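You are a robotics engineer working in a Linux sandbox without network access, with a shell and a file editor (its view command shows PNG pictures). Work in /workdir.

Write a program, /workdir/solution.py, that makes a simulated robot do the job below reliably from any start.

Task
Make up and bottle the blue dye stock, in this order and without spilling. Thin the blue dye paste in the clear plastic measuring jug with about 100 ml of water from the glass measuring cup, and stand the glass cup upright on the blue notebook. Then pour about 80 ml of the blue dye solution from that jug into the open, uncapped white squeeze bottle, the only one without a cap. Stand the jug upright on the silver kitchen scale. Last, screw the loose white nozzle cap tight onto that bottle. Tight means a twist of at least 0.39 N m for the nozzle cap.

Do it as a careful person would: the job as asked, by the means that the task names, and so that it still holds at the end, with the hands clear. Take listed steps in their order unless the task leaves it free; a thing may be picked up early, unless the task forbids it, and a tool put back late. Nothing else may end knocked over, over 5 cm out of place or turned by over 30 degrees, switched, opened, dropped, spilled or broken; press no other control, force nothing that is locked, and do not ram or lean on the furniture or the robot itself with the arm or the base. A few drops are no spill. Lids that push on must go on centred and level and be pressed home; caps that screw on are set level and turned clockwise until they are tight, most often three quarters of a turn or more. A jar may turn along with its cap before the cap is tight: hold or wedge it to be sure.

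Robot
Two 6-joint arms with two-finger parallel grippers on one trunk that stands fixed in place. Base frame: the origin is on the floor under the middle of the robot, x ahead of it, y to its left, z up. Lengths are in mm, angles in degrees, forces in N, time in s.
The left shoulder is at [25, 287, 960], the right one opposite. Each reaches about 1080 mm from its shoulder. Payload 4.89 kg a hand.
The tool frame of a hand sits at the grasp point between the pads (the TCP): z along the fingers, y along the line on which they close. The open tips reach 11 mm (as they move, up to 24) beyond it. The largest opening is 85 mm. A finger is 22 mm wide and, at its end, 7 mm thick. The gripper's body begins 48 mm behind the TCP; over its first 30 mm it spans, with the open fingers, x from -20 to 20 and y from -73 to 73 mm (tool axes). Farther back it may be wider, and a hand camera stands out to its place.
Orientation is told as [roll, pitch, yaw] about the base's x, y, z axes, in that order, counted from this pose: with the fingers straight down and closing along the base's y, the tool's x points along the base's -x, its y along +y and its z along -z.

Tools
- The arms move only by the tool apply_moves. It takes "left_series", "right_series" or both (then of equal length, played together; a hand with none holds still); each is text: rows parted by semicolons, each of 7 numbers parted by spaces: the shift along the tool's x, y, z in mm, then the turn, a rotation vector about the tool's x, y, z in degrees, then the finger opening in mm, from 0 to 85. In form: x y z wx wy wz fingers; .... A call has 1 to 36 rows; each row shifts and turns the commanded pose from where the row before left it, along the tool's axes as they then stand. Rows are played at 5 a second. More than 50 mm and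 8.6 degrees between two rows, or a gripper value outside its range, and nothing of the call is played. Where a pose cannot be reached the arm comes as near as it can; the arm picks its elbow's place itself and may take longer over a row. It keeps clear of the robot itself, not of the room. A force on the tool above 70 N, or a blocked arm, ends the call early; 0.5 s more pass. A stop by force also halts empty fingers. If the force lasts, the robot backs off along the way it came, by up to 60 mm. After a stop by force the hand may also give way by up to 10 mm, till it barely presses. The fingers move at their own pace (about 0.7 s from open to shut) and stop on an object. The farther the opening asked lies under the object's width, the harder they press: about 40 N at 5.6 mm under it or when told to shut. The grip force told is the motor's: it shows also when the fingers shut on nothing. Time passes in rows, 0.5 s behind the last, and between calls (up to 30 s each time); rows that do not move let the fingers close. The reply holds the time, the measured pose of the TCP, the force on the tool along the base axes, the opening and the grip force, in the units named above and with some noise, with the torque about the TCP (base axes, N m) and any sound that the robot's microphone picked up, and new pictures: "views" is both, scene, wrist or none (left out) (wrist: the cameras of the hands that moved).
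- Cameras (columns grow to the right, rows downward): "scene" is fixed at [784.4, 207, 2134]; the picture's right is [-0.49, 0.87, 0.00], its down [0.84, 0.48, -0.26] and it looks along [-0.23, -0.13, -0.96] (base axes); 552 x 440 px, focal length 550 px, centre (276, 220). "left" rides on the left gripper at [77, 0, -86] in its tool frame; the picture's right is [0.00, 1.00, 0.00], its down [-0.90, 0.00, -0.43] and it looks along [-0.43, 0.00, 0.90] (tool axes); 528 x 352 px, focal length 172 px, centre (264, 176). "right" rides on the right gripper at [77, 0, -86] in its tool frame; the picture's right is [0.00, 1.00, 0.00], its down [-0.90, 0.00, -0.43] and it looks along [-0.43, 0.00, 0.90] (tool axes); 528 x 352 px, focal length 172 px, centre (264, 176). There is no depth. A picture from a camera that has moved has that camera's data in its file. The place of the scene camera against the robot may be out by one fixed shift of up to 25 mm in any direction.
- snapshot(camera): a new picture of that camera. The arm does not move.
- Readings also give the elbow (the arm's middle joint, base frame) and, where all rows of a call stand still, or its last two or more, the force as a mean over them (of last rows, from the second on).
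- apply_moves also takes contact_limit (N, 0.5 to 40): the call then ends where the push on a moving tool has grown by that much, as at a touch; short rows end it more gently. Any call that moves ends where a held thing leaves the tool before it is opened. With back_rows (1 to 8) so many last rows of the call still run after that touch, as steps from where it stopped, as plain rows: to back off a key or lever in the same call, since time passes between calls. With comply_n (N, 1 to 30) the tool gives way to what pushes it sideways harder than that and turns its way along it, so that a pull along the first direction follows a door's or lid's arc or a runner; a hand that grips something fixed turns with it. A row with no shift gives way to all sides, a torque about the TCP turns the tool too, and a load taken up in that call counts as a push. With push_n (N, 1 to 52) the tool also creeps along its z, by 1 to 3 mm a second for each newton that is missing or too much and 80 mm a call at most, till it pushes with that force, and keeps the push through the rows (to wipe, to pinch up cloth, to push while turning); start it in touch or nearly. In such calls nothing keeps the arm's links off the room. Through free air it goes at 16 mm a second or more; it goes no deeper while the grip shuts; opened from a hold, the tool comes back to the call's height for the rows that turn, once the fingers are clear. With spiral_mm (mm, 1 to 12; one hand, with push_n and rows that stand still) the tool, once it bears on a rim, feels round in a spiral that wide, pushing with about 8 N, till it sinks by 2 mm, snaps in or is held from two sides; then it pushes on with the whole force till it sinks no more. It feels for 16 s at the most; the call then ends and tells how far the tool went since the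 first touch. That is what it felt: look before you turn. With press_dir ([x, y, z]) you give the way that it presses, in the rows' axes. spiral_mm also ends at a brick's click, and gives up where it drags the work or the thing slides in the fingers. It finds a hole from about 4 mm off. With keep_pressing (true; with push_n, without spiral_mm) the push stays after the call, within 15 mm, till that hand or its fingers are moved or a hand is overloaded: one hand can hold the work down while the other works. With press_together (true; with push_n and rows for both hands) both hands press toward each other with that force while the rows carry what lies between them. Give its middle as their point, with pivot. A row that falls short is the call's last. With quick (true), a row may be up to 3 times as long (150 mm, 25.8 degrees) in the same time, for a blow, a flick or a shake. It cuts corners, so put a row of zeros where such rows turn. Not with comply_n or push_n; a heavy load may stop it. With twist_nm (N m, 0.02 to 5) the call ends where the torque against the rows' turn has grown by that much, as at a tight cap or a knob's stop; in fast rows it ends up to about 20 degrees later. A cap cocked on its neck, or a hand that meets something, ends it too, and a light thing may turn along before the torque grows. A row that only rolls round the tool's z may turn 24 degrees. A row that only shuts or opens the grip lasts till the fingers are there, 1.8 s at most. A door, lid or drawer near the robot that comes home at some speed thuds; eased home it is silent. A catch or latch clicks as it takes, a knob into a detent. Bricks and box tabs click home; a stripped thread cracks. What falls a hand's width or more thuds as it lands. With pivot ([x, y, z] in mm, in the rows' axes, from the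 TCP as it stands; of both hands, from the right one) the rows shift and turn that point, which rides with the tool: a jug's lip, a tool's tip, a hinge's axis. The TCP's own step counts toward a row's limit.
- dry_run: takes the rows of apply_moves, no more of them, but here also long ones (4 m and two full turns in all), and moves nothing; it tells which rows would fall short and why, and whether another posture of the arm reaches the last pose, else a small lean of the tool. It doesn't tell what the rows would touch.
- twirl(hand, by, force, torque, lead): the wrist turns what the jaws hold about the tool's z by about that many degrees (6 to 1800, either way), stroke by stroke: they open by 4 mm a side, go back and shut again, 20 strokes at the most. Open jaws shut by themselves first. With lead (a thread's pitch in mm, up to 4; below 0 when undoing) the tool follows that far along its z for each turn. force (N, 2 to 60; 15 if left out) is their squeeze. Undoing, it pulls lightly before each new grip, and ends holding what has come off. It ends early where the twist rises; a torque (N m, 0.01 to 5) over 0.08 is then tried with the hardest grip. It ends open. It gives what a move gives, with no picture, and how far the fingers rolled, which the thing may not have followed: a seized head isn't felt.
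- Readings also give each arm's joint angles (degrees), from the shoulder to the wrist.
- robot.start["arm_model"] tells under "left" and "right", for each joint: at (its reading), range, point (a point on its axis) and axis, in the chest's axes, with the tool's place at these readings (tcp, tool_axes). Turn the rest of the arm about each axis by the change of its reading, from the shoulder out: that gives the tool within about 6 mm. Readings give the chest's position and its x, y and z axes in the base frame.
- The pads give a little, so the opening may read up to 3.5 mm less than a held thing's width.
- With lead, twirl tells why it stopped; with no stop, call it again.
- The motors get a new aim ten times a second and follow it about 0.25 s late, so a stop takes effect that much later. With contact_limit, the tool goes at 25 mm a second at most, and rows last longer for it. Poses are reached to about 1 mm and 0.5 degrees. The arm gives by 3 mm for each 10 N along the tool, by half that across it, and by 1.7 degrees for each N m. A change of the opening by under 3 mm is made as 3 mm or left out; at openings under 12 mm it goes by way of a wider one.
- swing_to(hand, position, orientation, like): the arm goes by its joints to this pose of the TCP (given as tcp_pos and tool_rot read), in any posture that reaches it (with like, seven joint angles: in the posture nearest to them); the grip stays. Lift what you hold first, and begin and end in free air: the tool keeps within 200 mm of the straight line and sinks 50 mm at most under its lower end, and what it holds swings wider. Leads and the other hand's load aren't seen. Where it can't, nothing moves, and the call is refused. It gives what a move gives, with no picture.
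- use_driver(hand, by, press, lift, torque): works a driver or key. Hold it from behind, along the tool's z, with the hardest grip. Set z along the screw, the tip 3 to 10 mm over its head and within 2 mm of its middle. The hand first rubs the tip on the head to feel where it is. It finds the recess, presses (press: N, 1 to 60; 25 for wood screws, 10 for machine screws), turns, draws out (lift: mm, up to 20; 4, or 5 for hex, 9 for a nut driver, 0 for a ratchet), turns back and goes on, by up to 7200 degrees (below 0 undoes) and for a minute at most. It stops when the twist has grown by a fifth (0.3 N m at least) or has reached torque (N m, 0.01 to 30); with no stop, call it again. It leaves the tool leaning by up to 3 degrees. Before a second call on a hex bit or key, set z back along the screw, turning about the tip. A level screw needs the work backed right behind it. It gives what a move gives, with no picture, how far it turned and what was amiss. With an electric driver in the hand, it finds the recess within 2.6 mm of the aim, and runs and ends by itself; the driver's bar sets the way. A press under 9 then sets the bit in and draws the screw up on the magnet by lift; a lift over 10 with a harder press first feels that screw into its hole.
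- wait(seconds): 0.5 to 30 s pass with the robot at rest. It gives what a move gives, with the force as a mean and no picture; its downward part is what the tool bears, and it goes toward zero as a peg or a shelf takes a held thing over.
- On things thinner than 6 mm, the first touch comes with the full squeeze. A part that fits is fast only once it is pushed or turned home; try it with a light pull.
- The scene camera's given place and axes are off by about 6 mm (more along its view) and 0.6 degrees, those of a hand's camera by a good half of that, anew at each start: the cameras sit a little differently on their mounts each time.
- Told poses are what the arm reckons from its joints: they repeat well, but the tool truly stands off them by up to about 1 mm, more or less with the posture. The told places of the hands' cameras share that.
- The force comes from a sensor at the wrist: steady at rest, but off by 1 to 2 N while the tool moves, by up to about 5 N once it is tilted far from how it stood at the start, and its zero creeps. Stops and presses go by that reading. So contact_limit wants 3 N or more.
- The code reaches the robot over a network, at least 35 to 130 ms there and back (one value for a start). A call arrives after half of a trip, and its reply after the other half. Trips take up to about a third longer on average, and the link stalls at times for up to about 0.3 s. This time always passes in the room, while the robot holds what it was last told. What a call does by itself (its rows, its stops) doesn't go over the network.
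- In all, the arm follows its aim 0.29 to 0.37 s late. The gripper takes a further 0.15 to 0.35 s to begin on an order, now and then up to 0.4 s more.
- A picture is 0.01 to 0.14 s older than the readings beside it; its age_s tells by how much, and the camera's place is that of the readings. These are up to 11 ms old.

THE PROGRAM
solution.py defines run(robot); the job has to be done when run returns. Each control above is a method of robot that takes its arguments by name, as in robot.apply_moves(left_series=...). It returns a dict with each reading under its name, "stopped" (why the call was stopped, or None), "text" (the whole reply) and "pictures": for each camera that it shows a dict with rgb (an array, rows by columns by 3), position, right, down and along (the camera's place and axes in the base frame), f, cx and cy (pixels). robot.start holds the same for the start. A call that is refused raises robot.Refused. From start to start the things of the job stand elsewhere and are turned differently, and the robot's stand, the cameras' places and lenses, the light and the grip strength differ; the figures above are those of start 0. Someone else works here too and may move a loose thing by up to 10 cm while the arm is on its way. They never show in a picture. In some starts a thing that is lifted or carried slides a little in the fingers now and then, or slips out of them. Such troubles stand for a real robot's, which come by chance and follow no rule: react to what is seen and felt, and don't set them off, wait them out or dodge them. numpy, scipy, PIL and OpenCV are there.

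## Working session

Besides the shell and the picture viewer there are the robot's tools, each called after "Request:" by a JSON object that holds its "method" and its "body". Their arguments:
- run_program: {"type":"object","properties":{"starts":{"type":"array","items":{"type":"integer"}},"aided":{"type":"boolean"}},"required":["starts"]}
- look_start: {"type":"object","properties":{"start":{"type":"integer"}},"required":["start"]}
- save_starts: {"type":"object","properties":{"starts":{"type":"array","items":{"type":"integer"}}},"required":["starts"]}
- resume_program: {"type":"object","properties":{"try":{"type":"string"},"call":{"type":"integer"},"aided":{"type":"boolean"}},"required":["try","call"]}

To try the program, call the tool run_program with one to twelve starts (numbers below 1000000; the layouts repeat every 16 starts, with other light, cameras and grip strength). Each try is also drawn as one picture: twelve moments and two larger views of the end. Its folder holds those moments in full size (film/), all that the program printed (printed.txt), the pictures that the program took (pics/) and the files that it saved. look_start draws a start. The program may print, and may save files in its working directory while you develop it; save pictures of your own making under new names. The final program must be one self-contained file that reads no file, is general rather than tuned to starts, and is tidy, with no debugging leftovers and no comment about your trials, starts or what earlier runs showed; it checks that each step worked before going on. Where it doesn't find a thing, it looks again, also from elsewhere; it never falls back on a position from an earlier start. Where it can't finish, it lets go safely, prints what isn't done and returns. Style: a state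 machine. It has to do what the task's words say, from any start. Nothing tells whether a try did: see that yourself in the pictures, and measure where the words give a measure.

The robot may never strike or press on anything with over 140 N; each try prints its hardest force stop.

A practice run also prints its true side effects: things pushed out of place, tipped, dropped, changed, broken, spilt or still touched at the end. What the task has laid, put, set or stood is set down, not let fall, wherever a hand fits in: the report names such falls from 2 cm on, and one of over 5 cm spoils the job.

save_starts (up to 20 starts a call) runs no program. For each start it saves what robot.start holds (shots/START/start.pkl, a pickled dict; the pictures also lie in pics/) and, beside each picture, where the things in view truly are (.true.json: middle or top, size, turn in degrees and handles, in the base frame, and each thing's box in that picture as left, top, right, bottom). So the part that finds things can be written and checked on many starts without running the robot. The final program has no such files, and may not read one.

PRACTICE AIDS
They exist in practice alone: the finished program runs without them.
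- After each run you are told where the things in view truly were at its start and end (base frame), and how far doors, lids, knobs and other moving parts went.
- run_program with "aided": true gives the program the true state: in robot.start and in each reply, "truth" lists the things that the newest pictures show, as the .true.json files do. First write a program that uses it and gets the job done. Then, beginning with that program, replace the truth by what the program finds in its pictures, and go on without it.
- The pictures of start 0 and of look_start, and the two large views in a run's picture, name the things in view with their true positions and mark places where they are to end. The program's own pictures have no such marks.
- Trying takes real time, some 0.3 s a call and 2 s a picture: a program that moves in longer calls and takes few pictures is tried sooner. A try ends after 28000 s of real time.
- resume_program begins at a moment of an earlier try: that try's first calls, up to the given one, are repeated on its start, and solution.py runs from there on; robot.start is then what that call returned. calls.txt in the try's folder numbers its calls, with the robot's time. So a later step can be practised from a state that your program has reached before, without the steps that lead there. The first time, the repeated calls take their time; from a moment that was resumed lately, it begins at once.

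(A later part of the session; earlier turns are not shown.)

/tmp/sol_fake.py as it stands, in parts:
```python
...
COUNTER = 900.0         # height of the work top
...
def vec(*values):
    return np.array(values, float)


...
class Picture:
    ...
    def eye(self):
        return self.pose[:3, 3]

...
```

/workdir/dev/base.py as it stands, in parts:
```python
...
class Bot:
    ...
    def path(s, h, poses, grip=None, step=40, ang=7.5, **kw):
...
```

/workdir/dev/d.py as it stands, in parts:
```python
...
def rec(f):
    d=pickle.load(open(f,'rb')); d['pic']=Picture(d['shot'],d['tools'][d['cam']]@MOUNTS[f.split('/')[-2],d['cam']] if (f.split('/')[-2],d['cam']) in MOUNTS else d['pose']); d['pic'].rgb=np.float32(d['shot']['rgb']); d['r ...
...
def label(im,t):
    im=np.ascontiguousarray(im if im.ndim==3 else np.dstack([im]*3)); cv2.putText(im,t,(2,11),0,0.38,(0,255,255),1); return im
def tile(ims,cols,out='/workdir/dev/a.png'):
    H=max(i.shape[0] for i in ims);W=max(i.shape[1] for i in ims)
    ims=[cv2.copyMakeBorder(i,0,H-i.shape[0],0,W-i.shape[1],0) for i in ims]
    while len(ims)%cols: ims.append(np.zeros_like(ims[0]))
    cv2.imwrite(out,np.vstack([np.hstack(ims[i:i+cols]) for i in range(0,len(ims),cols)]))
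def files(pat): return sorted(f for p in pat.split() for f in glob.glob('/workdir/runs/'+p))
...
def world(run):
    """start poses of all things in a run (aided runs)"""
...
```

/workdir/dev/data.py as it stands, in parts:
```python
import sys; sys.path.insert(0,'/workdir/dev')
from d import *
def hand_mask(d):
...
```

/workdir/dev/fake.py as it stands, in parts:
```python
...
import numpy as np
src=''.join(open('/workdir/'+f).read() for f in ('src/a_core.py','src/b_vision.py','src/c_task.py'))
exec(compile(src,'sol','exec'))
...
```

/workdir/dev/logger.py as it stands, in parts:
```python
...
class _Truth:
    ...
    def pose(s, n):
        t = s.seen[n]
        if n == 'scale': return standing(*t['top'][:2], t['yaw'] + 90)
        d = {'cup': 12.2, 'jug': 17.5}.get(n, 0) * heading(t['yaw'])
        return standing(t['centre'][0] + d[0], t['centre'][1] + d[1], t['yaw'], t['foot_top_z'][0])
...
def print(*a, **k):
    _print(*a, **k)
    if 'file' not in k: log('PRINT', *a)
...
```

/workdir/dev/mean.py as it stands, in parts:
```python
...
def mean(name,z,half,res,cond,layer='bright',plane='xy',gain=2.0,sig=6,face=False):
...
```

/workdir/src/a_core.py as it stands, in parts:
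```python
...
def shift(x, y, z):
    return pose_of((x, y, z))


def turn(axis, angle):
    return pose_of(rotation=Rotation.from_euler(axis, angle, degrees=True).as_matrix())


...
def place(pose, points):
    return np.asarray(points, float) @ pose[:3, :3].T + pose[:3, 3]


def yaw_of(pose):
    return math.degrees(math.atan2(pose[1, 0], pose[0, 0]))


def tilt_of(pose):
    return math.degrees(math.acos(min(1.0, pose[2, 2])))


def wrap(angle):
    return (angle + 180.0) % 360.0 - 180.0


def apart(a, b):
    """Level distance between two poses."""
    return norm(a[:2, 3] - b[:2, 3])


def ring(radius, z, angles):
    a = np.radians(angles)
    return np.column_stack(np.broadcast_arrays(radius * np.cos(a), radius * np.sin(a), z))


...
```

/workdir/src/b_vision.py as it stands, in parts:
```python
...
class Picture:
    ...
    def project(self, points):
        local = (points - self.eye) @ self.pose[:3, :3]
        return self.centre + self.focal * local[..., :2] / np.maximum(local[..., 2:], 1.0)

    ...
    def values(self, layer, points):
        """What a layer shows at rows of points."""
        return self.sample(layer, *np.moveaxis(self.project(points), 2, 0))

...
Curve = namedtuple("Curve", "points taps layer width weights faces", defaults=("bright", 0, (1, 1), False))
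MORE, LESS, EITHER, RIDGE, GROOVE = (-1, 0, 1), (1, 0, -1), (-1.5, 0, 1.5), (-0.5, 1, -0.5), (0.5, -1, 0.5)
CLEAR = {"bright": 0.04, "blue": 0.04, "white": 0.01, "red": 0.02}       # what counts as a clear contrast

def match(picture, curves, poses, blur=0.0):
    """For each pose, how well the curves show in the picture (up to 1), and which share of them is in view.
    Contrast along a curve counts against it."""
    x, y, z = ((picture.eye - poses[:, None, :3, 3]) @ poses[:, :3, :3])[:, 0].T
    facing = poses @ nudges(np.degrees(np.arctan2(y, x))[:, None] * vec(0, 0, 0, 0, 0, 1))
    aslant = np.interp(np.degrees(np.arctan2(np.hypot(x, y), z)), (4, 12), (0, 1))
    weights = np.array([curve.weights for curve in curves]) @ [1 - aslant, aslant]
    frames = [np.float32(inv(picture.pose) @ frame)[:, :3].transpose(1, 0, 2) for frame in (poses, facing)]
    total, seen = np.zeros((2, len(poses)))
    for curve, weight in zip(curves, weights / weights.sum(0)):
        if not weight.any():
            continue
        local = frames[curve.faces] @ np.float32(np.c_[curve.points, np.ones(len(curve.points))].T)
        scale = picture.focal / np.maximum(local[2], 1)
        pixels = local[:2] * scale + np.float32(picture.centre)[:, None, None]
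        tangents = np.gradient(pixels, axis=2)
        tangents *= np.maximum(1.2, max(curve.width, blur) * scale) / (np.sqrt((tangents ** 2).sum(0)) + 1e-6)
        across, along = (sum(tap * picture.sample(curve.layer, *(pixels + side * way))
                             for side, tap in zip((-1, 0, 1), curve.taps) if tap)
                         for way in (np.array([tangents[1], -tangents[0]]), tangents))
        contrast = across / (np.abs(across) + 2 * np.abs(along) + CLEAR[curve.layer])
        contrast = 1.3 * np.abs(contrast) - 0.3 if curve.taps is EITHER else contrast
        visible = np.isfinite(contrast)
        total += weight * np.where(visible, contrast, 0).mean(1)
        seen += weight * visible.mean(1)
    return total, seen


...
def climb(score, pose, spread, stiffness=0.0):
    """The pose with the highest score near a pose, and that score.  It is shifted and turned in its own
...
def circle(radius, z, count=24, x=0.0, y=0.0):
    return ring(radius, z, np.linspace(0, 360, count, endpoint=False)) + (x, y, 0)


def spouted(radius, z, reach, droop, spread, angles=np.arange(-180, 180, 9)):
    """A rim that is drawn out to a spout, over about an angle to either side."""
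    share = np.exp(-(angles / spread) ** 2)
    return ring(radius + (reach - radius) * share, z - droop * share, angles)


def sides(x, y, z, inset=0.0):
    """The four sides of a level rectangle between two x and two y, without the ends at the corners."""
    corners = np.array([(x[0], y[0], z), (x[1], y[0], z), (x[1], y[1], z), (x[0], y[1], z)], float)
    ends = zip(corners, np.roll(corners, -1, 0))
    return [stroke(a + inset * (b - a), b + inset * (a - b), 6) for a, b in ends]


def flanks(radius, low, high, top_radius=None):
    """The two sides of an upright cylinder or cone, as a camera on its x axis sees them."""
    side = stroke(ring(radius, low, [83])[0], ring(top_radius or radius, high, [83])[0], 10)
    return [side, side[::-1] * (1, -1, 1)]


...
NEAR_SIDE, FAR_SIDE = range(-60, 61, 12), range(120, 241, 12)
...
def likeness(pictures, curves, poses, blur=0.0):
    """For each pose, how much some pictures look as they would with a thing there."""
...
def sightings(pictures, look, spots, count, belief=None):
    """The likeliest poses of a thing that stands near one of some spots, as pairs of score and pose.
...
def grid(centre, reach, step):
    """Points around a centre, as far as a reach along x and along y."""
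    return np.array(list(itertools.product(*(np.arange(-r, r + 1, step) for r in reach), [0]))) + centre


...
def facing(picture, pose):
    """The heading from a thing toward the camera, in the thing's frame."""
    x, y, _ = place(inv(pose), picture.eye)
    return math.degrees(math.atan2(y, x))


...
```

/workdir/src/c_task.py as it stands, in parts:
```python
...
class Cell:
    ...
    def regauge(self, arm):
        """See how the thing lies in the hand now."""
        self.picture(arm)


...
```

```bash
cd /workdir && cat > dev/sv.py <<'E'
import sys,time; sys.path.insert(0,'/workdir/dev')
from data import *
for r in files(sys.argv[1]):
    F=sorted(glob.glob(r+'/*overview*.pkl'))[:6]
    if not F: continue
    D=[rec(f) for f in F]
    for d in D: hand_mask(d)
    P=[d['pic'] for d in D]; W=world(r.split('/')[-1]); out=[]; t=time.time()
    for n in (sys.argv[2].split() if len(sys.argv)>2 else LOOKS):
        look=LOOKS[n]; S=sightings(P,look,grid((730,50,COUNTER),(260,640),look.step+2),4)
        k=[i for i,s in enumerate(S) if apart(s[1],W[n])<10]; b=[s for s in S if apart(s[1],W[n])>=10]
        y=wrap(yaw_of(S[k[0]][1])-yaw_of(W[n])) if k and look.yaws else 0
        out.append(f"{n[:3]} {'%.2f'%S[k[0]][0] if k else 'MISS(%.2f)'%likeness(P,look.curves,W[n][None])[0]}/{b[0][0]:.2f}"+(f' e{apart(S[k[0]][1],W[n]):.0f} y{y:.0f}' if k else '')+(f' RANK{k[0]} {(b[0][1]-W["cap"])[:2,3]+(790,130)}' if not k or k[0] else ''))
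    print(r.split('/')[-1],' | '.join(out),'t%.0f'%(time.time()-t),flush=True)
E
export OMP_NUM_THREADS=1 OPENBLAS_NUM_THREADS=1; python3 dev/sv.py '009* 010_start13 010_start2*' > /tmp/1.txt & python3 dev/sv.py '010_start[3-6]*' ; wait; cat /tmp/1.txt
cat > /tmp/top.py <<'E'
import sys; sys.path.insert(0,'/workdir/dev')
from data import *
r='010_start3'; off=world(r)['cap'][:2,3]-(790,130); print(off); ims=[]
for z in (900,1083):
  acc=[]
  for f in files(r+'/*overview*'):
    d=rec(f); hand_mask(d); p=d['pic']; xs=np.arange(400,1250,2.); ys=np.arange(1000,-1000,-2.)
    P=np.stack(np.broadcast_arrays(xs[::-1,None]+off[0],ys[None,:]+off[1],z),-1); uv=p.project(P).astype('f')
    im=cv2.remap(p.rgb[:,:,::-1].copy(),uv[...,0],uv[...,1],1); im[np.isnan(p.values('bright',P))]=np.nan; acc.append(im)
  im=np.nan_to_num(np.nanmean(acc,0)).astype(np.uint8)
  for x in range(500,1250,100): cv2.putText(im,str(x),(0,int((1250-x)/2)),0,.4,(0,255,255)); im[int((1250-x)/2),::6]=(0,255,255)
  for y in range(-900,1000,100): cv2.putText(im,str(y),(int((1000-y)/2),420),0,.35,(0,255,255)); im[::6,int((1000-y)/2)]=(0,255,255)
  ims.append(im)
tile(ims,1)
E
python3 /tmp/top.py 2>/dev/null
```

```text
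010_start3 cup 0.47/0.29 e0 y2 | jug 0.79/0.19 e1 y-1 | bot 0.51/0.27 e1 y0 | cap 0.46/0.29 e2 y0 | not 0.96/0.42 e2 y-1 | sca 0.67/0.38 e0 y-0 t20
010_start39 cup 0.52/0.27 e1 y0 | jug 0.62/0.21 e1 y-2 | bot 0.54/0.53 e2 y0 | cap 0.52/0.27 e2 y0 | not 1.05/0.54 e4 y-180 | sca 0.68/0.41 e1 y0 t24
010_start4 cup 0.55/0.34 e1 y-1 | jug 0.72/0.19 e0 y0 | bot 0.63/0.60 e0 y0 | cap 0.51/0.28 e1 y0 | not 0.96/0.48 e3 y180 | sca 0.66/0.41 e2 y1 t26
010_start58 cup 0.70/0.30 e1 y-1 | jug 0.72/0.24 e0 y-3 | bot 0.56/0.58 e1 y0 RANK1 [906.7 269.5] | cap 0.41/0.28 e0 y0 | not 0.99/0.57 e4 y-180 | sca 0.60/0.42 e1 y0 t21
010_start6 cup 0.45/0.29 e2 y-0 | jug 0.77/0.19 e1 y-1 | bot 0.60/0.33 e1 y0 | cap 0.47/0.33 e1 y0 | not 0.99/0.46 e1 y-0 | sca 0.67/0.43 e2 y1 t31
009_start12 cup 0.62/0.32 e2 y0 | jug 0.60/0.24 e2 y1 | bot 0.59/0.56 e0 y0 | cap 0.48/0.26 e1 y0 | not 0.98/0.50 e2 y-180 | sca 0.66/0.47 e2 y-0 t20
009_start2 cup 0.61/0.31 e2 y-1 | jug 0.74/0.26 e1 y-0 | bot 0.65/0.61 e1 y0 | cap 0.47/0.27 e1 y0 | not 0.96/0.45 e3 y180 | sca 0.67/0.41 e1 y-1 t23
010_start13 cup 0.56/0.34 e2 y-0 | jug 0.62/0.21 e1 y1 | bot 0.64/0.62 e1 y0 | cap 0.48/0.26 e1 y0 | not 0.97/0.48 e3 y-180 | sca 0.70/0.43 e0 y-0 t27
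010_start23 cup 0.48/0.34 e1 y1 | jug 0.74/0.18 e1 y1 | bot 0.55/0.50 e0 y0 | cap 0.49/0.30 e1 y0 | not 1.03/0.53 e5 y-180 | sca 0.70/0.45 e1 y0 t24
010_start28 cup 0.64/0.31 e1 y-0 | jug 0.75/0.25 e1 y-1 | bot 0.63/0.59 e0 y0 | cap 0.54/0.27 e1 y0 | not 1.00/0.49 e4 y180 | sca 0.67/0.46 e1 y-0 t30
[ 100. -100.]
```

View /workdir/dev/a.png

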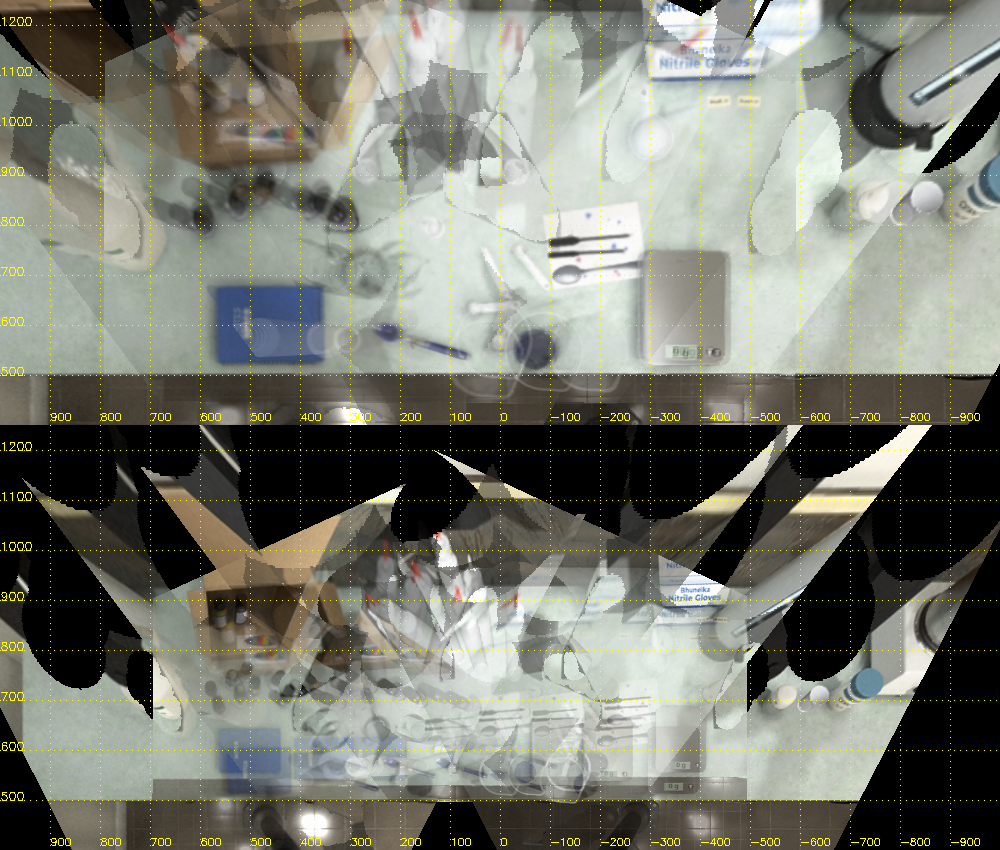

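```bash
cd /workdir && cat > /tmp/red.py <<'E'
import sys,time; sys.path.insert(0,'/workdir/dev')
from data import *
for r in files('009* 010*'):
    F=sorted(glob.glob(r+'/*overview*.pkl'))[:6]; D=[rec(f) for f in F]
    for d in D: hand_mask(d)
    P=[d['pic'] for d in D]; W=world(r.split('/')[-1]); off=W['cap'][:2,3]-(790,130); out=[]
    for i,p in enumerate(P):
        L=np.nan_to_num(p.layers['red']-np.nanmedian(p.layers['red'])); n,lab,st,ce=cv2.connectedComponentsWithStats(np.uint8(L>0.55))
        for k in range(1,n):
            ray=p.pose[:3,:3]@np.r_[(ce[k]-p.centre)/p.focal,1]; q=p.eye+ray*(1083-p.eye[2])/ray[2]
            if L[lab==k].max()<0.7: continue
            S=sightings(P,LOOKS['bottle'],grid((*q[:2],900),(9,9),3),1)[0]
            out.append((round(q[1]-off[1]),round(q[0]-off[0]),i,st[k,4],round(float(L[lab==k].max()),1),round(float(S[0]),2)))
    print(r.split('/')[-1],off,' '.join('%d,%d/%d a%d r%.1f s%.2f;'%(o[1],o[0],*o[2:]) for o in sorted(out)))
E
python3 /tmp/red.py
```

```text
009_start12 [0. 0.] 894,-35/5 a22 r1.1 s0.53; 894,-18/0 a25 r0.9 s0.53; 908,70/3 a27 r1.0 s0.50; 906,77/5 a18 r1.1 s0.50; 908,87/2 a12 r0.8 s0.50; 1043,133/2 a21 r1.0 s0.27; 952,150/3 a23 r0.9 s0.29; 953,159/5 a27 r1.1 s0.32; 959,170/2 a20 r0.9 s0.32; 830,207/5 a21 r1.0 s-0.00; 1004,230/2 a41 r1.2 s0.43; 991,239/0 a3 r0.8 s0.38; 998,242/1 a15 r1.0 s0.43; 902,258/5 a101 r1.3 s0.56; 897,274/0 a13 r0.8 s0.56; 900,275/1 a21 r0.9 s0.56; 833,304/2 a56 r1.1 s0.14; 822,424/0 a46 r1.2 s0.08; 857,441/1 a112 r1.3 s0.11;
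009_start2 [  0. -50.] 895,-32/5 a26 r1.2 s0.59; 894,-23/2 a22 r1.0 s0.59; 893,-15/0 a28 r1.0 s0.59; 911,77/3 a40 r1.2 s0.53; 908,90/2 a19 r1.0 s0.53; 1042,135/2 a32 r1.1 s0.21; 958,161/3 a39 r1.1 s0.42; 954,162/5 a27 r1.1 s0.42; 957,173/2 a14 r0.9 s0.42; 994,215/5 a12 r1.0 s0.31; 1003,220/3 a57 r1.2 s0.47; 831,231/5 a31 r1.1 s0.01; 1002,231/2 a25 r1.0 s0.47; 903,262/5 a91 r1.3 s0.61; 899,267/2 a21 r1.0 s0.61; 834,327/2 a58 r1.2 s0.16; 823,444/0 a50 r1.3 s0.09; 860,459/1 a102 r1.3 s0.15;
010_start13 [ 50. -50.] 895,-32/5 a20 r1.1 s0.47; 891,-15/0 a23 r0.9 s0.47; 912,80/3 a29 r0.8 s0.46; 908,90/2 a16 r1.0 s0.46; 1043,130/5 a43 r1.2 s0.22; 1043,135/2 a32 r1.1 s0.22; 801,147/3 a7 r0.8 s0.04; 955,160/3 a27 r1.0 s0.34; 960,173/2 a23 r0.9 s0.34; 1004,224/3 a79 r1.1 s0.46; 811,230/5 a28 r0.9 s0.03; 1005,233/2 a23 r1.0 s0.46; 1009,236/1 a24 r1.0 s0.46; 900,262/5 a61 r1.2 s0.62; 900,268/2 a20 r1.0 s0.62; 890,278/0 a3 r0.7 s0.54; 814,329/2 a34 r1.2 s0.15; 805,445/0 a36 r1.2 s0.09; 841,460/1 a97 r1.3 s0.11;
010_start23 [  50. -100.] 897,-30/5 a20 r1.0 s0.49; 892,-24/2 a23 r1.1 s0.49; 892,-17/0 a24 r1.0 s0.49; 911,84/5 a18 r0.9 s0.48; 906,88/2 a27 r1.0 s0.47; 906,98/0 a33 r1.1 s0.47; 1048,132/5 a39 r1.1 s0.25; 803,165/3 a10 r0.8 s0.01; 954,172/2 a28 r1.1 s0.31; 999,230/2 a31 r1.1 s0.31; 814,251/5 a35 r1.0 s0.07; 898,267/2 a21 r1.1 s0.49; 907,270/5 a79 r1.2 s0.49; 805,459/0 a43 r1.2 s0.07; 840,478/1 a84 r1.3 s0.13;
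010_start28 [0. 0.] 896,-33/5 a27 r1.1 s0.58; 896,-21/0 a28 r1.0 s0.57; 910,76/3 a33 r1.1 s0.52; 907,80/5 a18 r1.1 s0.52; 910,87/2 a12 r0.9 s0.52; 1043,132/2 a23 r1.0 s0.29; 950,149/3 a12 r1.2 s0.18; 957,165/5 a29 r1.2 s0.32; 958,170/2 a25 r1.0 s0.32; 831,213/5 a24 r1.0 s0.03; 1005,229/2 a37 r1.2 s0.40; 904,265/5 a103 r1.3 s0.59; 900,272/0 a16 r1.0 s0.59; 901,274/1 a23 r1.0 s0.59; 836,305/2 a56 r1.2 s0.11; 825,424/0 a48 r1.2 s0.13; 858,441/1 a111 r1.3 s0.15;
010_start3 [ 100. -100.] 897,-31/5 a11 r0.8 s0.32; 910,84/5 a15 r0.9 s0.40; 1033,125/5 a5 r0.9 s0.27; 788,165/3 a10 r0.8 s0.01; 962,169/5 a39 r1.1 s0.30; 954,173/2 a21 r1.0 s0.30; 1001,230/2 a35 r1.0 s0.31; 797,251/5 a29 r1.0 s0.07; 902,258/3 a49 r1.3 s0.39; 788,459/0 a31 r1.1 s0.07; 818,477/1 a76 r1.3 s0.14;
010_start39 [  50. -100.] 892,-29/5 a23 r1.2 s0.52; 893,-23/2 a27 r1.1 s0.52; 892,-15/0 a27 r1.0 s0.52; 904,84/5 a21 r1.0 s0.46; 906,91/2 a21 r1.1 s0.46; 1027,128/5 a18 r1.1 s0.24; 1039,135/2 a35 r1.1 s0.30; 950,161/3 a30 r1.1 s0.37; 797,168/3 a13 r0.9 s-0.00; 955,173/2 a28 r1.1 s0.38; 995,221/3 a57 r1.1 s0.40; 1000,231/2 a35 r1.1 s0.41; 808,251/5 a35 r1.2 s0.04; 896,258/3 a75 r1.1 s0.53; 894,262/5 a50 r1.2 s0.53; 897,267/2 a22 r1.1 s0.53; 803,461/0 a44 r1.3 s0.12; 840,478/1 a90 r1.3 s0.14;
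010_start4 [ 50. -50.] 893,-31/5 a15 r0.9 s0.52; 895,-22/0 a22 r0.8 s0.52; 906,77/3 a16 r1.0 s0.48; 908,87/2 a13 r0.9 s0.48; 1043,132/2 a32 r1.0 s0.20; 803,156/3 a5 r0.7 s0.01; 953,161/3 a17 r0.9 s0.31; 958,171/2 a20 r0.9 s0.31; 1001,225/3 a66 r1.1 s0.43; 1003,229/2 a21 r1.0 s0.43; 814,237/5 a28 r1.0 s0.05; 900,265/2 a12 r0.8 s0.59; 900,266/5 a54 r1.2 s0.59; 812,326/2 a25 r1.1 s0.18; 806,441/0 a42 r1.2 s0.06; 839,458/1 a91 r1.2 s0.10;
010_start58 [0. 0.] 895,-32/5 a26 r1.1 s0.56; 895,-20/0 a22 r0.9 s0.56; 910,78/3 a29 r1.0 s0.47; 911,83/5 a33 r1.1 s0.47; 909,87/2 a15 r0.9 s0.47; 1045,129/3 a74 r1.1 s0.24; 1044,133/2 a20 r0.9 s0.24; 950,151/3 a6 r0.9 s0.16; 957,167/5 a26 r1.0 s0.31; 958,170/2 a17 r0.9 s0.31; 829,214/5 a20 r1.0 s0.02; 1006,229/2 a38 r1.1 s0.33; 904,267/5 a101 r1.3 s0.58; 898,272/0 a13 r0.9 s0.58; 900,276/1 a17 r0.9 s0.58; 835,306/2 a53 r1.1 s0.13; 823,425/0 a50 r1.2 s0.14; 858,441/1 a112 r1.3 s0.13;
010_start6 [100.   0.] 895,-33/5 a16 r0.9 s0.49; 894,-30/2 a35 r1.0 s0.49; 907,85/2 a12 r0.9 s0.28; 1035,131/2 a21 r1.0 s0.25; 1034,144/1 a43 r0.9 s0.25; 955,168/2 a23 r1.0 s0.33; 792,211/5 a14 r0.7 s0.09; 995,221/3 a24 r1.1 s0.36; 994,226/2 a19 r1.1 s0.36; 997,238/1 a49 r1.0 s0.36; 897,263/2 a27 r1.0 s0.54; 895,276/1 a24 r1.0 s0.54; 793,305/2 a18 r1.0 s0.24; 785,423/0 a31 r1.1 s0.06; 820,441/1 a97 r1.2 s0.09;
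```

```bash
cd /workdir && cat > dev/rg.py <<'E'
import sys,time; sys.path.insert(0,'/workdir/dev')
from data import *
CEN={'cup':(-12.2,0,43),'jug':(-17.5,0,56),'cap':(0,0,17)}
def fit(p,name,tool,grasp):
    def score(poses): return likeness([p],HELD[name],poses@inv(grasp))
    return climb(score,tool,SPREAD,STIFF)
exec(open('/workdir/dev/rg_par.py').read())
name=sys.argv[2]; ims=[]; R=[]
for r in files(sys.argv[1]):
    g=None; rows=[]
    for f in sorted(glob.glob(r+'/*regauge.pkl')):
        d=rec(f); L=d['loads'][d['cam']]
        if not L or L[0]!=name: continue
        if 'take' in f or g is None: g=L[1]
        hand_mask(d); p=d['pic']; tool=d['tools'][d['cam']]
        s0=likeness([p],HELD[name],(tool@inv(g))[None])[0]
        T,s=fit(p,name,tool,g); H=T@inv(g)
        if s>s0+GAIN and s>LEAST: g=inv(H)@tool
        H=tool@inv(g); t=d['truth'][name]; H0=tool@inv(L[1])
        e=np.r_[(t['centre']-place(H,CEN[name]))@H[:3,:3],t['tilt']-tilt_of(H)]; e0=np.r_[(t['centre']-place(H0,CEN[name]))@H0[:3,:3],t['tilt']-tilt_of(H0)]
        if name in d['fresh']: R.append((*e,*e0,s)); 
        rows.append((d['tag'],tilt_of(H),s0,s,e,e0,name in d['fresh']))
        im=cv2.resize(d['shot']['rgb'][:,:,::-1],None,fx=1.5,fy=1.5,interpolation=cv2.INTER_CUBIC)
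        for cu in HELD[name]:
            for u in p.project(place(H@turn('z',facing(p,H)*cu.faces),cu.points)): cv2.circle(im,(int(1.5*u[0]+.75),int(1.5*u[1]+.75)),1,(0,255,0),-1)
        u=(1.5*p.project(place(H,(0,0,CEN[name][2]*1.6)))).astype(int); x=np.clip(u[0]-150,0,792-300); y=np.clip(u[1]-150,0,528-300); ims.append(label(im[y:y+300,x:x+300].copy(),d['tag']+' %.2f'%s))
    for row in rows:
        if len(sys.argv)>3 or (row[6] and (norm(row[4][:3])>3.5 or abs(row[4][3])>3)): print('%s tilt %.0f s0 %.2f s %.2f'%row[:4],*row[4:])
R=np.array(R); print(len(R),'rms after',np.sqrt((R[:,:4]**2).mean(0)),'mean',R[:,:4].mean(0),'before',np.sqrt((R[:,4:8]**2).mean(0)),'score',np.percentile(R[:,8],[0,10,50]).round(2).tolist())
tile([ims[i] for i in np.unique(np.linspace(0,len(ims)-1,15).astype(int))],5,os.environ.get('O','/workdir/dev/a.png'))
E
cat > dev/rg_par.py <<'E'
HELD={n:LOOKS[n].curves for n in('cup','jug','cap')}
HELD['jug']=HELD['jug'][:3]
SPREAD=vec(4,1,4,1,4,1); STIFF=0.004; GAIN=0.03; LEAST=0.3
E
python3 dev/rg.py '010_start23 010_start3' cup all
```

```text
10:23:009 tilt 1 s0 0.40 s 0.45 [ 2.6 -2.3 -4.3  2.2] [ 0.2 -1.5 -2.4  2.9] True
10:23:014 tilt 20 s0 0.10 s 0.38 [ 5.1 -6.2 -6.4 -3.8] [  1.2  -3.9 -11.5  -2. ] True
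10:23:015 tilt 26 s0 0.36 s 0.47 [ 6.7 -5.  -4.6 -5.9] [  1.4  -3.3 -11.7  -2. ] True
10:23:017 tilt 36 s0 0.40 s 0.45 [11.2 -5.3 -7.6 -8.9] [  1.4  -3.8 -11.6  -2.4] True
10:23:019 tilt 40 s0 0.28 s 0.37 [ 8.4 -4.2 -6.1 -8. ] [  3.   -3.4 -12.4  -4.6] True
10:23:021 tilt 41 s0 0.27 s 0.35 [  6.3  -5.2 -10.   -2.9] [  3.9  -3.5 -12.6  -4.4] True
10:23:023 tilt 45 s0 0.31 s 0.37 [  4.1  -6.1 -10.2  -2.1] [  3.7  -3.6 -12.6  -4.9] True
10:23:025 tilt 49 s0 0.30 s 0.35 [ 3.3 -6.  -8.2 -1.2] [  4.   -3.8 -12.5  -4.6] True
10:23:027 tilt 60 s0 0.28 s 0.34 [ 9.2 -5.8 -6.1 -8. ] [  4.   -3.4 -12.7  -4.8] True
10:23:029 tilt 58 s0 0.25 s 0.33 [ 2.  -5.7 -7.7 -0.7] [  3.   -3.4 -12.7  -4.7] True
10:23:031 tilt 63 s0 0.19 s 0.28 [ 2.1 -6.3 -7.7 -0.6] [  3.2  -4.  -12.7  -4.6] True
10:23:033 tilt 68 s0 0.18 s 0.27 [ 2.3 -6.  -8.3 -1.3] [  3.3  -3.7 -13.4  -5.3] True
10:23:035 tilt 81 s0 0.26 s 0.40 [ 7.4 -6.  -7.9 -6.5] [  3.8  -3.7 -12.9  -5.2] True
10:23:038 tilt 4 s0 0.28 s 0.38 [ 3.3 -6.5 -6.5  5.1] [  5.9  -3.6 -15.2   8.6] True
10:23:039 tilt 3 s0 0.38 s 0.41 [ 3.2 -6.3 -6.2  4.8] [  5.8  -3.5 -14.9   7.7] True
10:3:009 tilt 4 s0 0.29 s 0.39 [-1.7 -1.4 -7.9 -3.1] [-0.6 -0.9 -1.7  0.7] True
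10:3:014 tilt 14 s0 0.30 s 0.42 [-3.3  1.3 -9.4  4.2] [-2.3 -0.6 -1.5 -0.1] True
10:3:015 tilt 18 s0 0.45 s 0.50 [-2.6  2.  -9.2  3.6] [-2.2 -0.9 -1.1  0. ] True
10:3:017 tilt 25 s0 0.49 s 0.53 [-2.5  2.7 -9.9  3.7] [-2.  -0.8 -1.  -0.3] True
10:3:019 tilt 32 s0 0.51 s 0.53 [ -1.9   2.5 -10.3   3.5] [-1.4 -1.1 -1.3 -0.5] True
10:3:021 tilt 37 s0 0.46 s 0.51 [ -0.8   3.7 -11.9   1.8] [ 0.3  0.2 -1.8 -3.5] True
10:3:023 tilt 43 s0 0.50 s 0.53 [ -1.    3.1 -11.1   0.7] [ 0.2 -0.5 -2.1 -3.7] True
10:3:025 tilt 49 s0 0.49 s 0.53 [  0.2   4.1 -11.9   0.5] [ 0.4 -0.7 -2.1 -3.7] True
10:3:027 tilt 58 s0 0.47 s 0.54 [ 3.8  7.1 -6.5 -4.3] [ 0.1 -0.1 -2.  -3.1] True
10:3:029 tilt 62 s0 0.51 s 0.53 [ 4.   6.6 -7.4 -4.5] [ 0.4 -0.8 -2.8 -3.3] True
10:3:031 tilt 68 s0 0.43 s 0.45 [ 4.5  7.3 -7.7 -4.8] [ 0.9 -0.1 -3.2 -3.6] True
10:3:033 tilt 71 s0 0.39 s 0.41 [ 3.6  7.1 -7.4 -4.3] [-0.1 -0.3 -2.9 -3.2] True
10:3:036 tilt 6 s0 0.33 s 0.42 [-1.3  6.9 -6.4 -2.2] [ 0.7  0.1 -1.8  4. ] True
10:3:037 tilt 7 s0 0.39 s 0.44 [-1.2  8.1 -8.5 -3.1] [ 0.9  0.3 -2.1  4. ] True
29 rms after [4.6 5.4 8.3 4.3] mean [ 2.7 -0.8 -8.  -1.6] before [2.7 2.6 9.1 4.1] score [0.27, 0.34, 0.42]
```

View /workdir/dev/a.png

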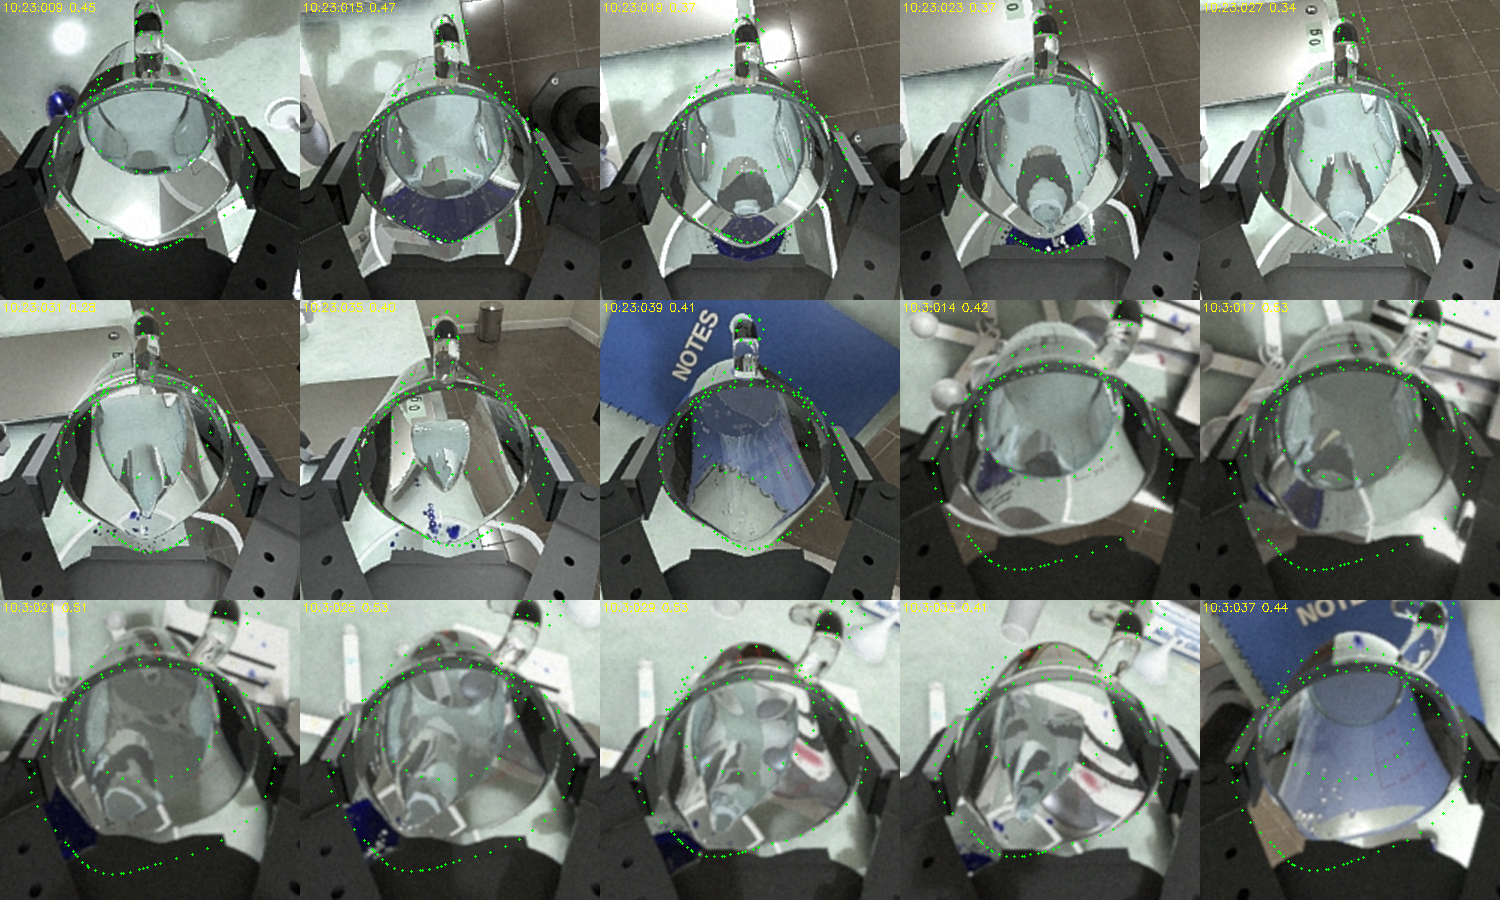

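```bash
cd /workdir && cat > dev/held.py <<'E'
import sys; sys.path.insert(0,'/workdir/dev')
from data import *
CEN={'cup':(-12.2,0,43),'jug':(-17.5,0,56),'cap':(0,0,17)}
def held_cases(name,pat='0[01]*/[0-9]*regauge.pkl',tol=2.0):
    out=[]
    for f in files(pat):
        d=rec(f); L=d['loads'][d['cam']]
        if not L or L[0]!=name or name not in d['fresh']: continue
        H=d['tools'][d['cam']]@inv(L[1]); t=d['truth'][name]; e=(t['centre']-place(H,CEN[name]))
        if abs(t['tilt']-tilt_of(H))<tol*0.7 and norm(e)<tol*1.5: hand_mask(d); d['H']=shift(*e)@H; out.append(d)
    return out
def mean(C,z,half,res,layer='bright',gain=2.0,sig=3,face=False,absolute=False):
    acc=[]
    for d in C:
        p=d['pic']; T=d['H']
        if face: T=T@turn('z',facing(p,T))
        xs=np.arange(-half,half,res); P=np.stack(np.broadcast_arrays(xs[None,:],-xs[:,None],z),-1)
        im=p.values(layer,place(T,P)); ok=np.isfinite(im); im0=np.nan_to_num(im); s=sig/res
        v=im-cv2.GaussianBlur(im0,(0,0),s)/(cv2.GaussianBlur(np.float32(ok),(0,0),s)+1e-3); v=v/(abs(v)+2*CLEAR[layer]); acc.append(abs(v)-.4 if absolute else v)
    m=np.nan_to_num(np.nanmean(acc,0)); im=np.dstack([np.clip(128+128*gain*m,0,255).astype(np.uint8)]*3)
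    for k in range(-int(half//10)*10,int(half),10):
        i=int(round((k+half)/res)); c=(0,0,255) if k==0 else (0,200,0) if k%50 else (255,255,0); im[i,:6]=c; im[-6:,i]=c; im[i,-6:]=c;im[:6,i]=c
    return label(im,f'z{z} {layer} n{len(C)}')
if __name__=='__main__':
    import warnings; warnings.simplefilter('ignore')
    C=held_cases('cup'); print(Counter(d['run'] for d in C)); K=held_cases('cap'); print(len(K))
    tile([mean(C,83,70,.35,face=True),mean(C,86,70,.35,face=True),mean(C,86,70,.35),mean(C,86,70,.35,'white',face=True),mean(C,86,70,.35,face=True,absolute=True,sig=1.5),mean(C,74,70,.35),mean(K,12,30,.15,face=True),mean(K,12,30,.15,'white',face=True)],4)
E
python3 dev/held.py
```

```text
Counter({'010_start6': 19, '009_start2': 13, '010_start13': 12, '010_start39': 12, '010_start58': 12, '010_start4': 11, '010_start28': 5, '010_start3': 5, '009_start12': 1})
21
```

View /workdir/dev/a.png

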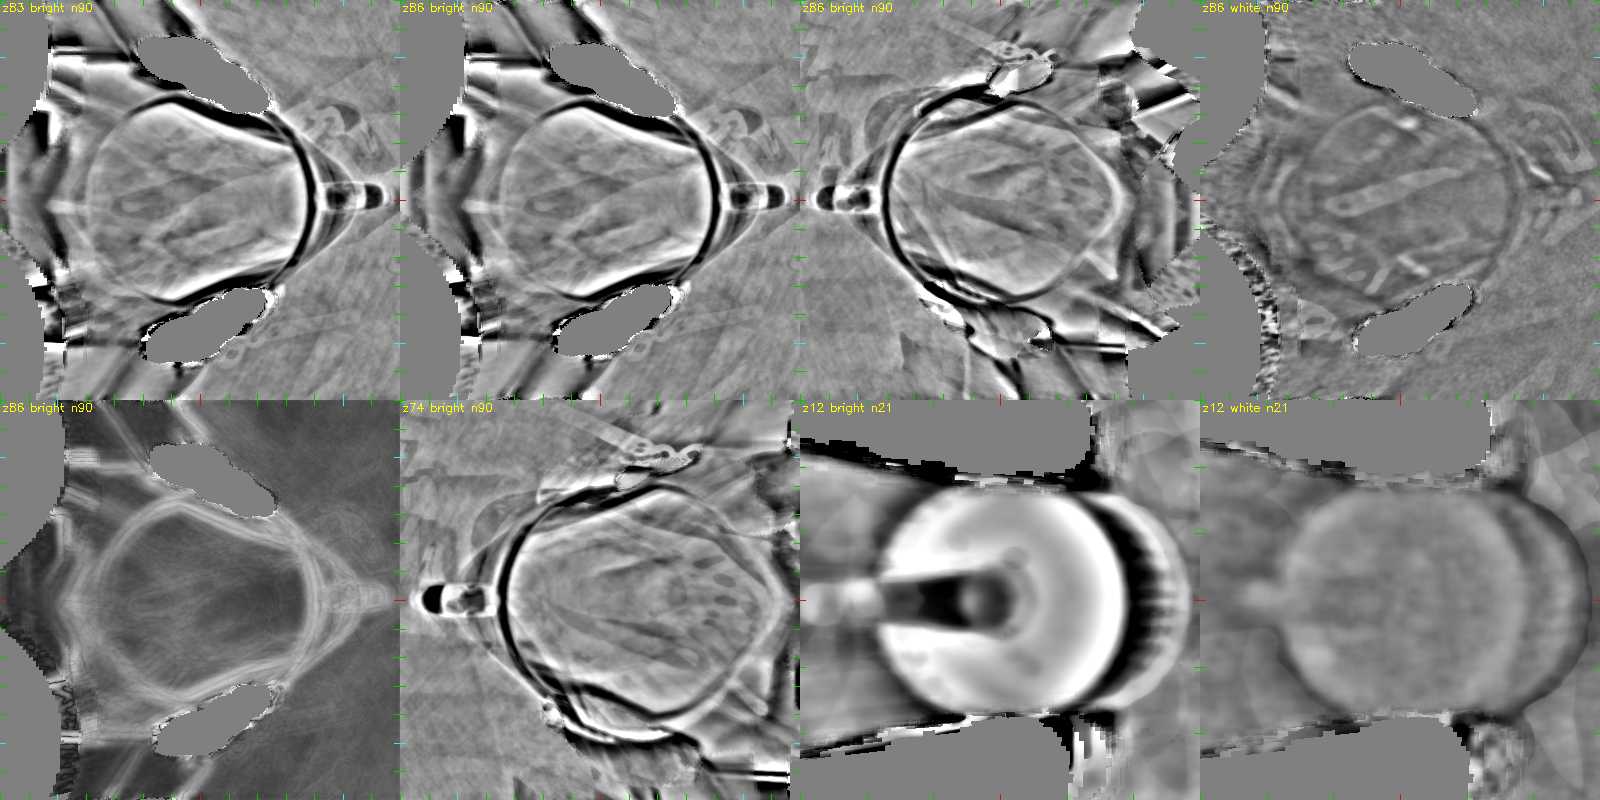

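```bash
cd /workdir && python3 - <<'E'
s=open('src/b_vision.py').read()
s=s.replace('''MORE, LESS, EITHER, RIDGE, GROOVE = (-1, 0, 1), (1, 0, -1), (-1.5, 0, 1.5), (-0.5, 1, -0.5), (0.5, -1, 0.5)
''','''MORE, LESS, RIDGE, GROOVE = (-1, 0, 1), (1, 0, -1), (-0.5, 1, -0.5), (0.5, -1, 0.5)
EDGE, LINE = (-1.5, 0, 1.5), (-0.75, 1.5, -0.75)    # these count with either sign
''').replace("curve.taps is EITHER","curve.taps in (EDGE, LINE)").replace("EITHER","EDGE")
open('src/b_vision.py','w').write(s)
E
cat > /tmp/fit2.py <<'E'
import sys; sys.path.insert(0,'/workdir/dev')
from held import *
from scipy.optimize import minimize
C=held_cases('cup')[::2]
def opt(name,make,q0,steps,C=C):
    f=lambda q:-np.mean([likeness([d['pic']],make(*q),d['H'][None])[0] for d in C]); q0=vec(*q0)
    r=minimize(f,q0,method='Nelder-Mead',options=dict(initial_simplex=q0+np.r_[np.zeros((1,len(q0))),np.diag(steps)],xatol=.1,fatol=2e-3)); print(name,(-f(q0)).round(2),(-r.fun).round(2),r.x,flush=True)
A=np.arange(-180,180,6)
for t in('LINE','GROOVE','EDGE','LESS','MORE'):
    opt('rim '+t,lambda r,z,reach,w,x:[Curve(spouted(r,z,reach,0,20,A)+(x,0,0),eval(t),'bright',w)],({'LESS':39.5,'EDGE':39.5,'MORE':36.5}.get(t,38),84,47,2,0),(1,2,2,1,1))
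opt('near',lambda r,w:[Curve(ring(r,84,range(-60,61,6)),GROOVE,'bright',w,faces=True)],(38.5,2.5),(1,1))
opt('tip',lambda r,x,z,w:[Curve(circle(r,z,8,x),LESS,'bright',w)],(4,-59,76,3),(1,2,4,1))
for t in('EDGE','LINE'): opt('hs '+t,lambda y,z,w:[Curve(s,eval(t),'bright',w) for s in sides((-60,-43),(-y,y),z)[::2]],(5,76,1.5),(1,4,1))
K=held_cases('cap',tol=3)
for l in('bright','white'):
  opt('cap '+l,lambda r,z,w,x:[Curve(circle(r,z,32,x),MORE,l,w,faces=True)],(18.5,12,1.5,0),(1,1,1,1),K)
opt('noz',lambda r,r2,w:[Curve(s,LESS,'bright',w,faces=True) for s in flanks(r,13,28,r2)],(4.5,2.5,1.5),(1,1,1),K)
opt('skirt',lambda r,z,w:[Curve(ring(r,z,NEAR_SIDE),MORE,'white',w,faces=True)],(19,0,2),(1,1,1),K)
E
python3 /tmp/fit2.py
```

```text
rim LINE 0.39 0.48 [38.6 82.4 49.1  1.9 -0.1]
rim GROOVE 0.0 0.22 [38.  85.8 50.6  4.1 -2.4]
rim EDGE 0.42 0.46 [40.1 82.1 48.4  0.9  0.5]
rim LESS -0.07 0.18 [40.  80.9 46.4  0.8  1. ]
rim MORE 0.23 0.27 [35.4 85.5 47.1  3.5 -0.4]
near 0.38 0.47 [39.1  2.8]
tip 0.47 0.53 [  4.1 -57.6  72.3   4.2]
hs EDGE 0.29 0.37 [ 5.5 75.4  1.2]
hs LINE 0.29 0.35 [ 5.7 75.7  1.5]
cap bright 0.46 0.54 [16.8 12.4  2.2  0.6]
cap white 0.27 0.28 [18.6 11.9  2.5 -0. ]
noz 0.42 0.49 [5.4 3.7 2. ]
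skirt 0.36 0.38 [19.5 -0.1  1.8]
```

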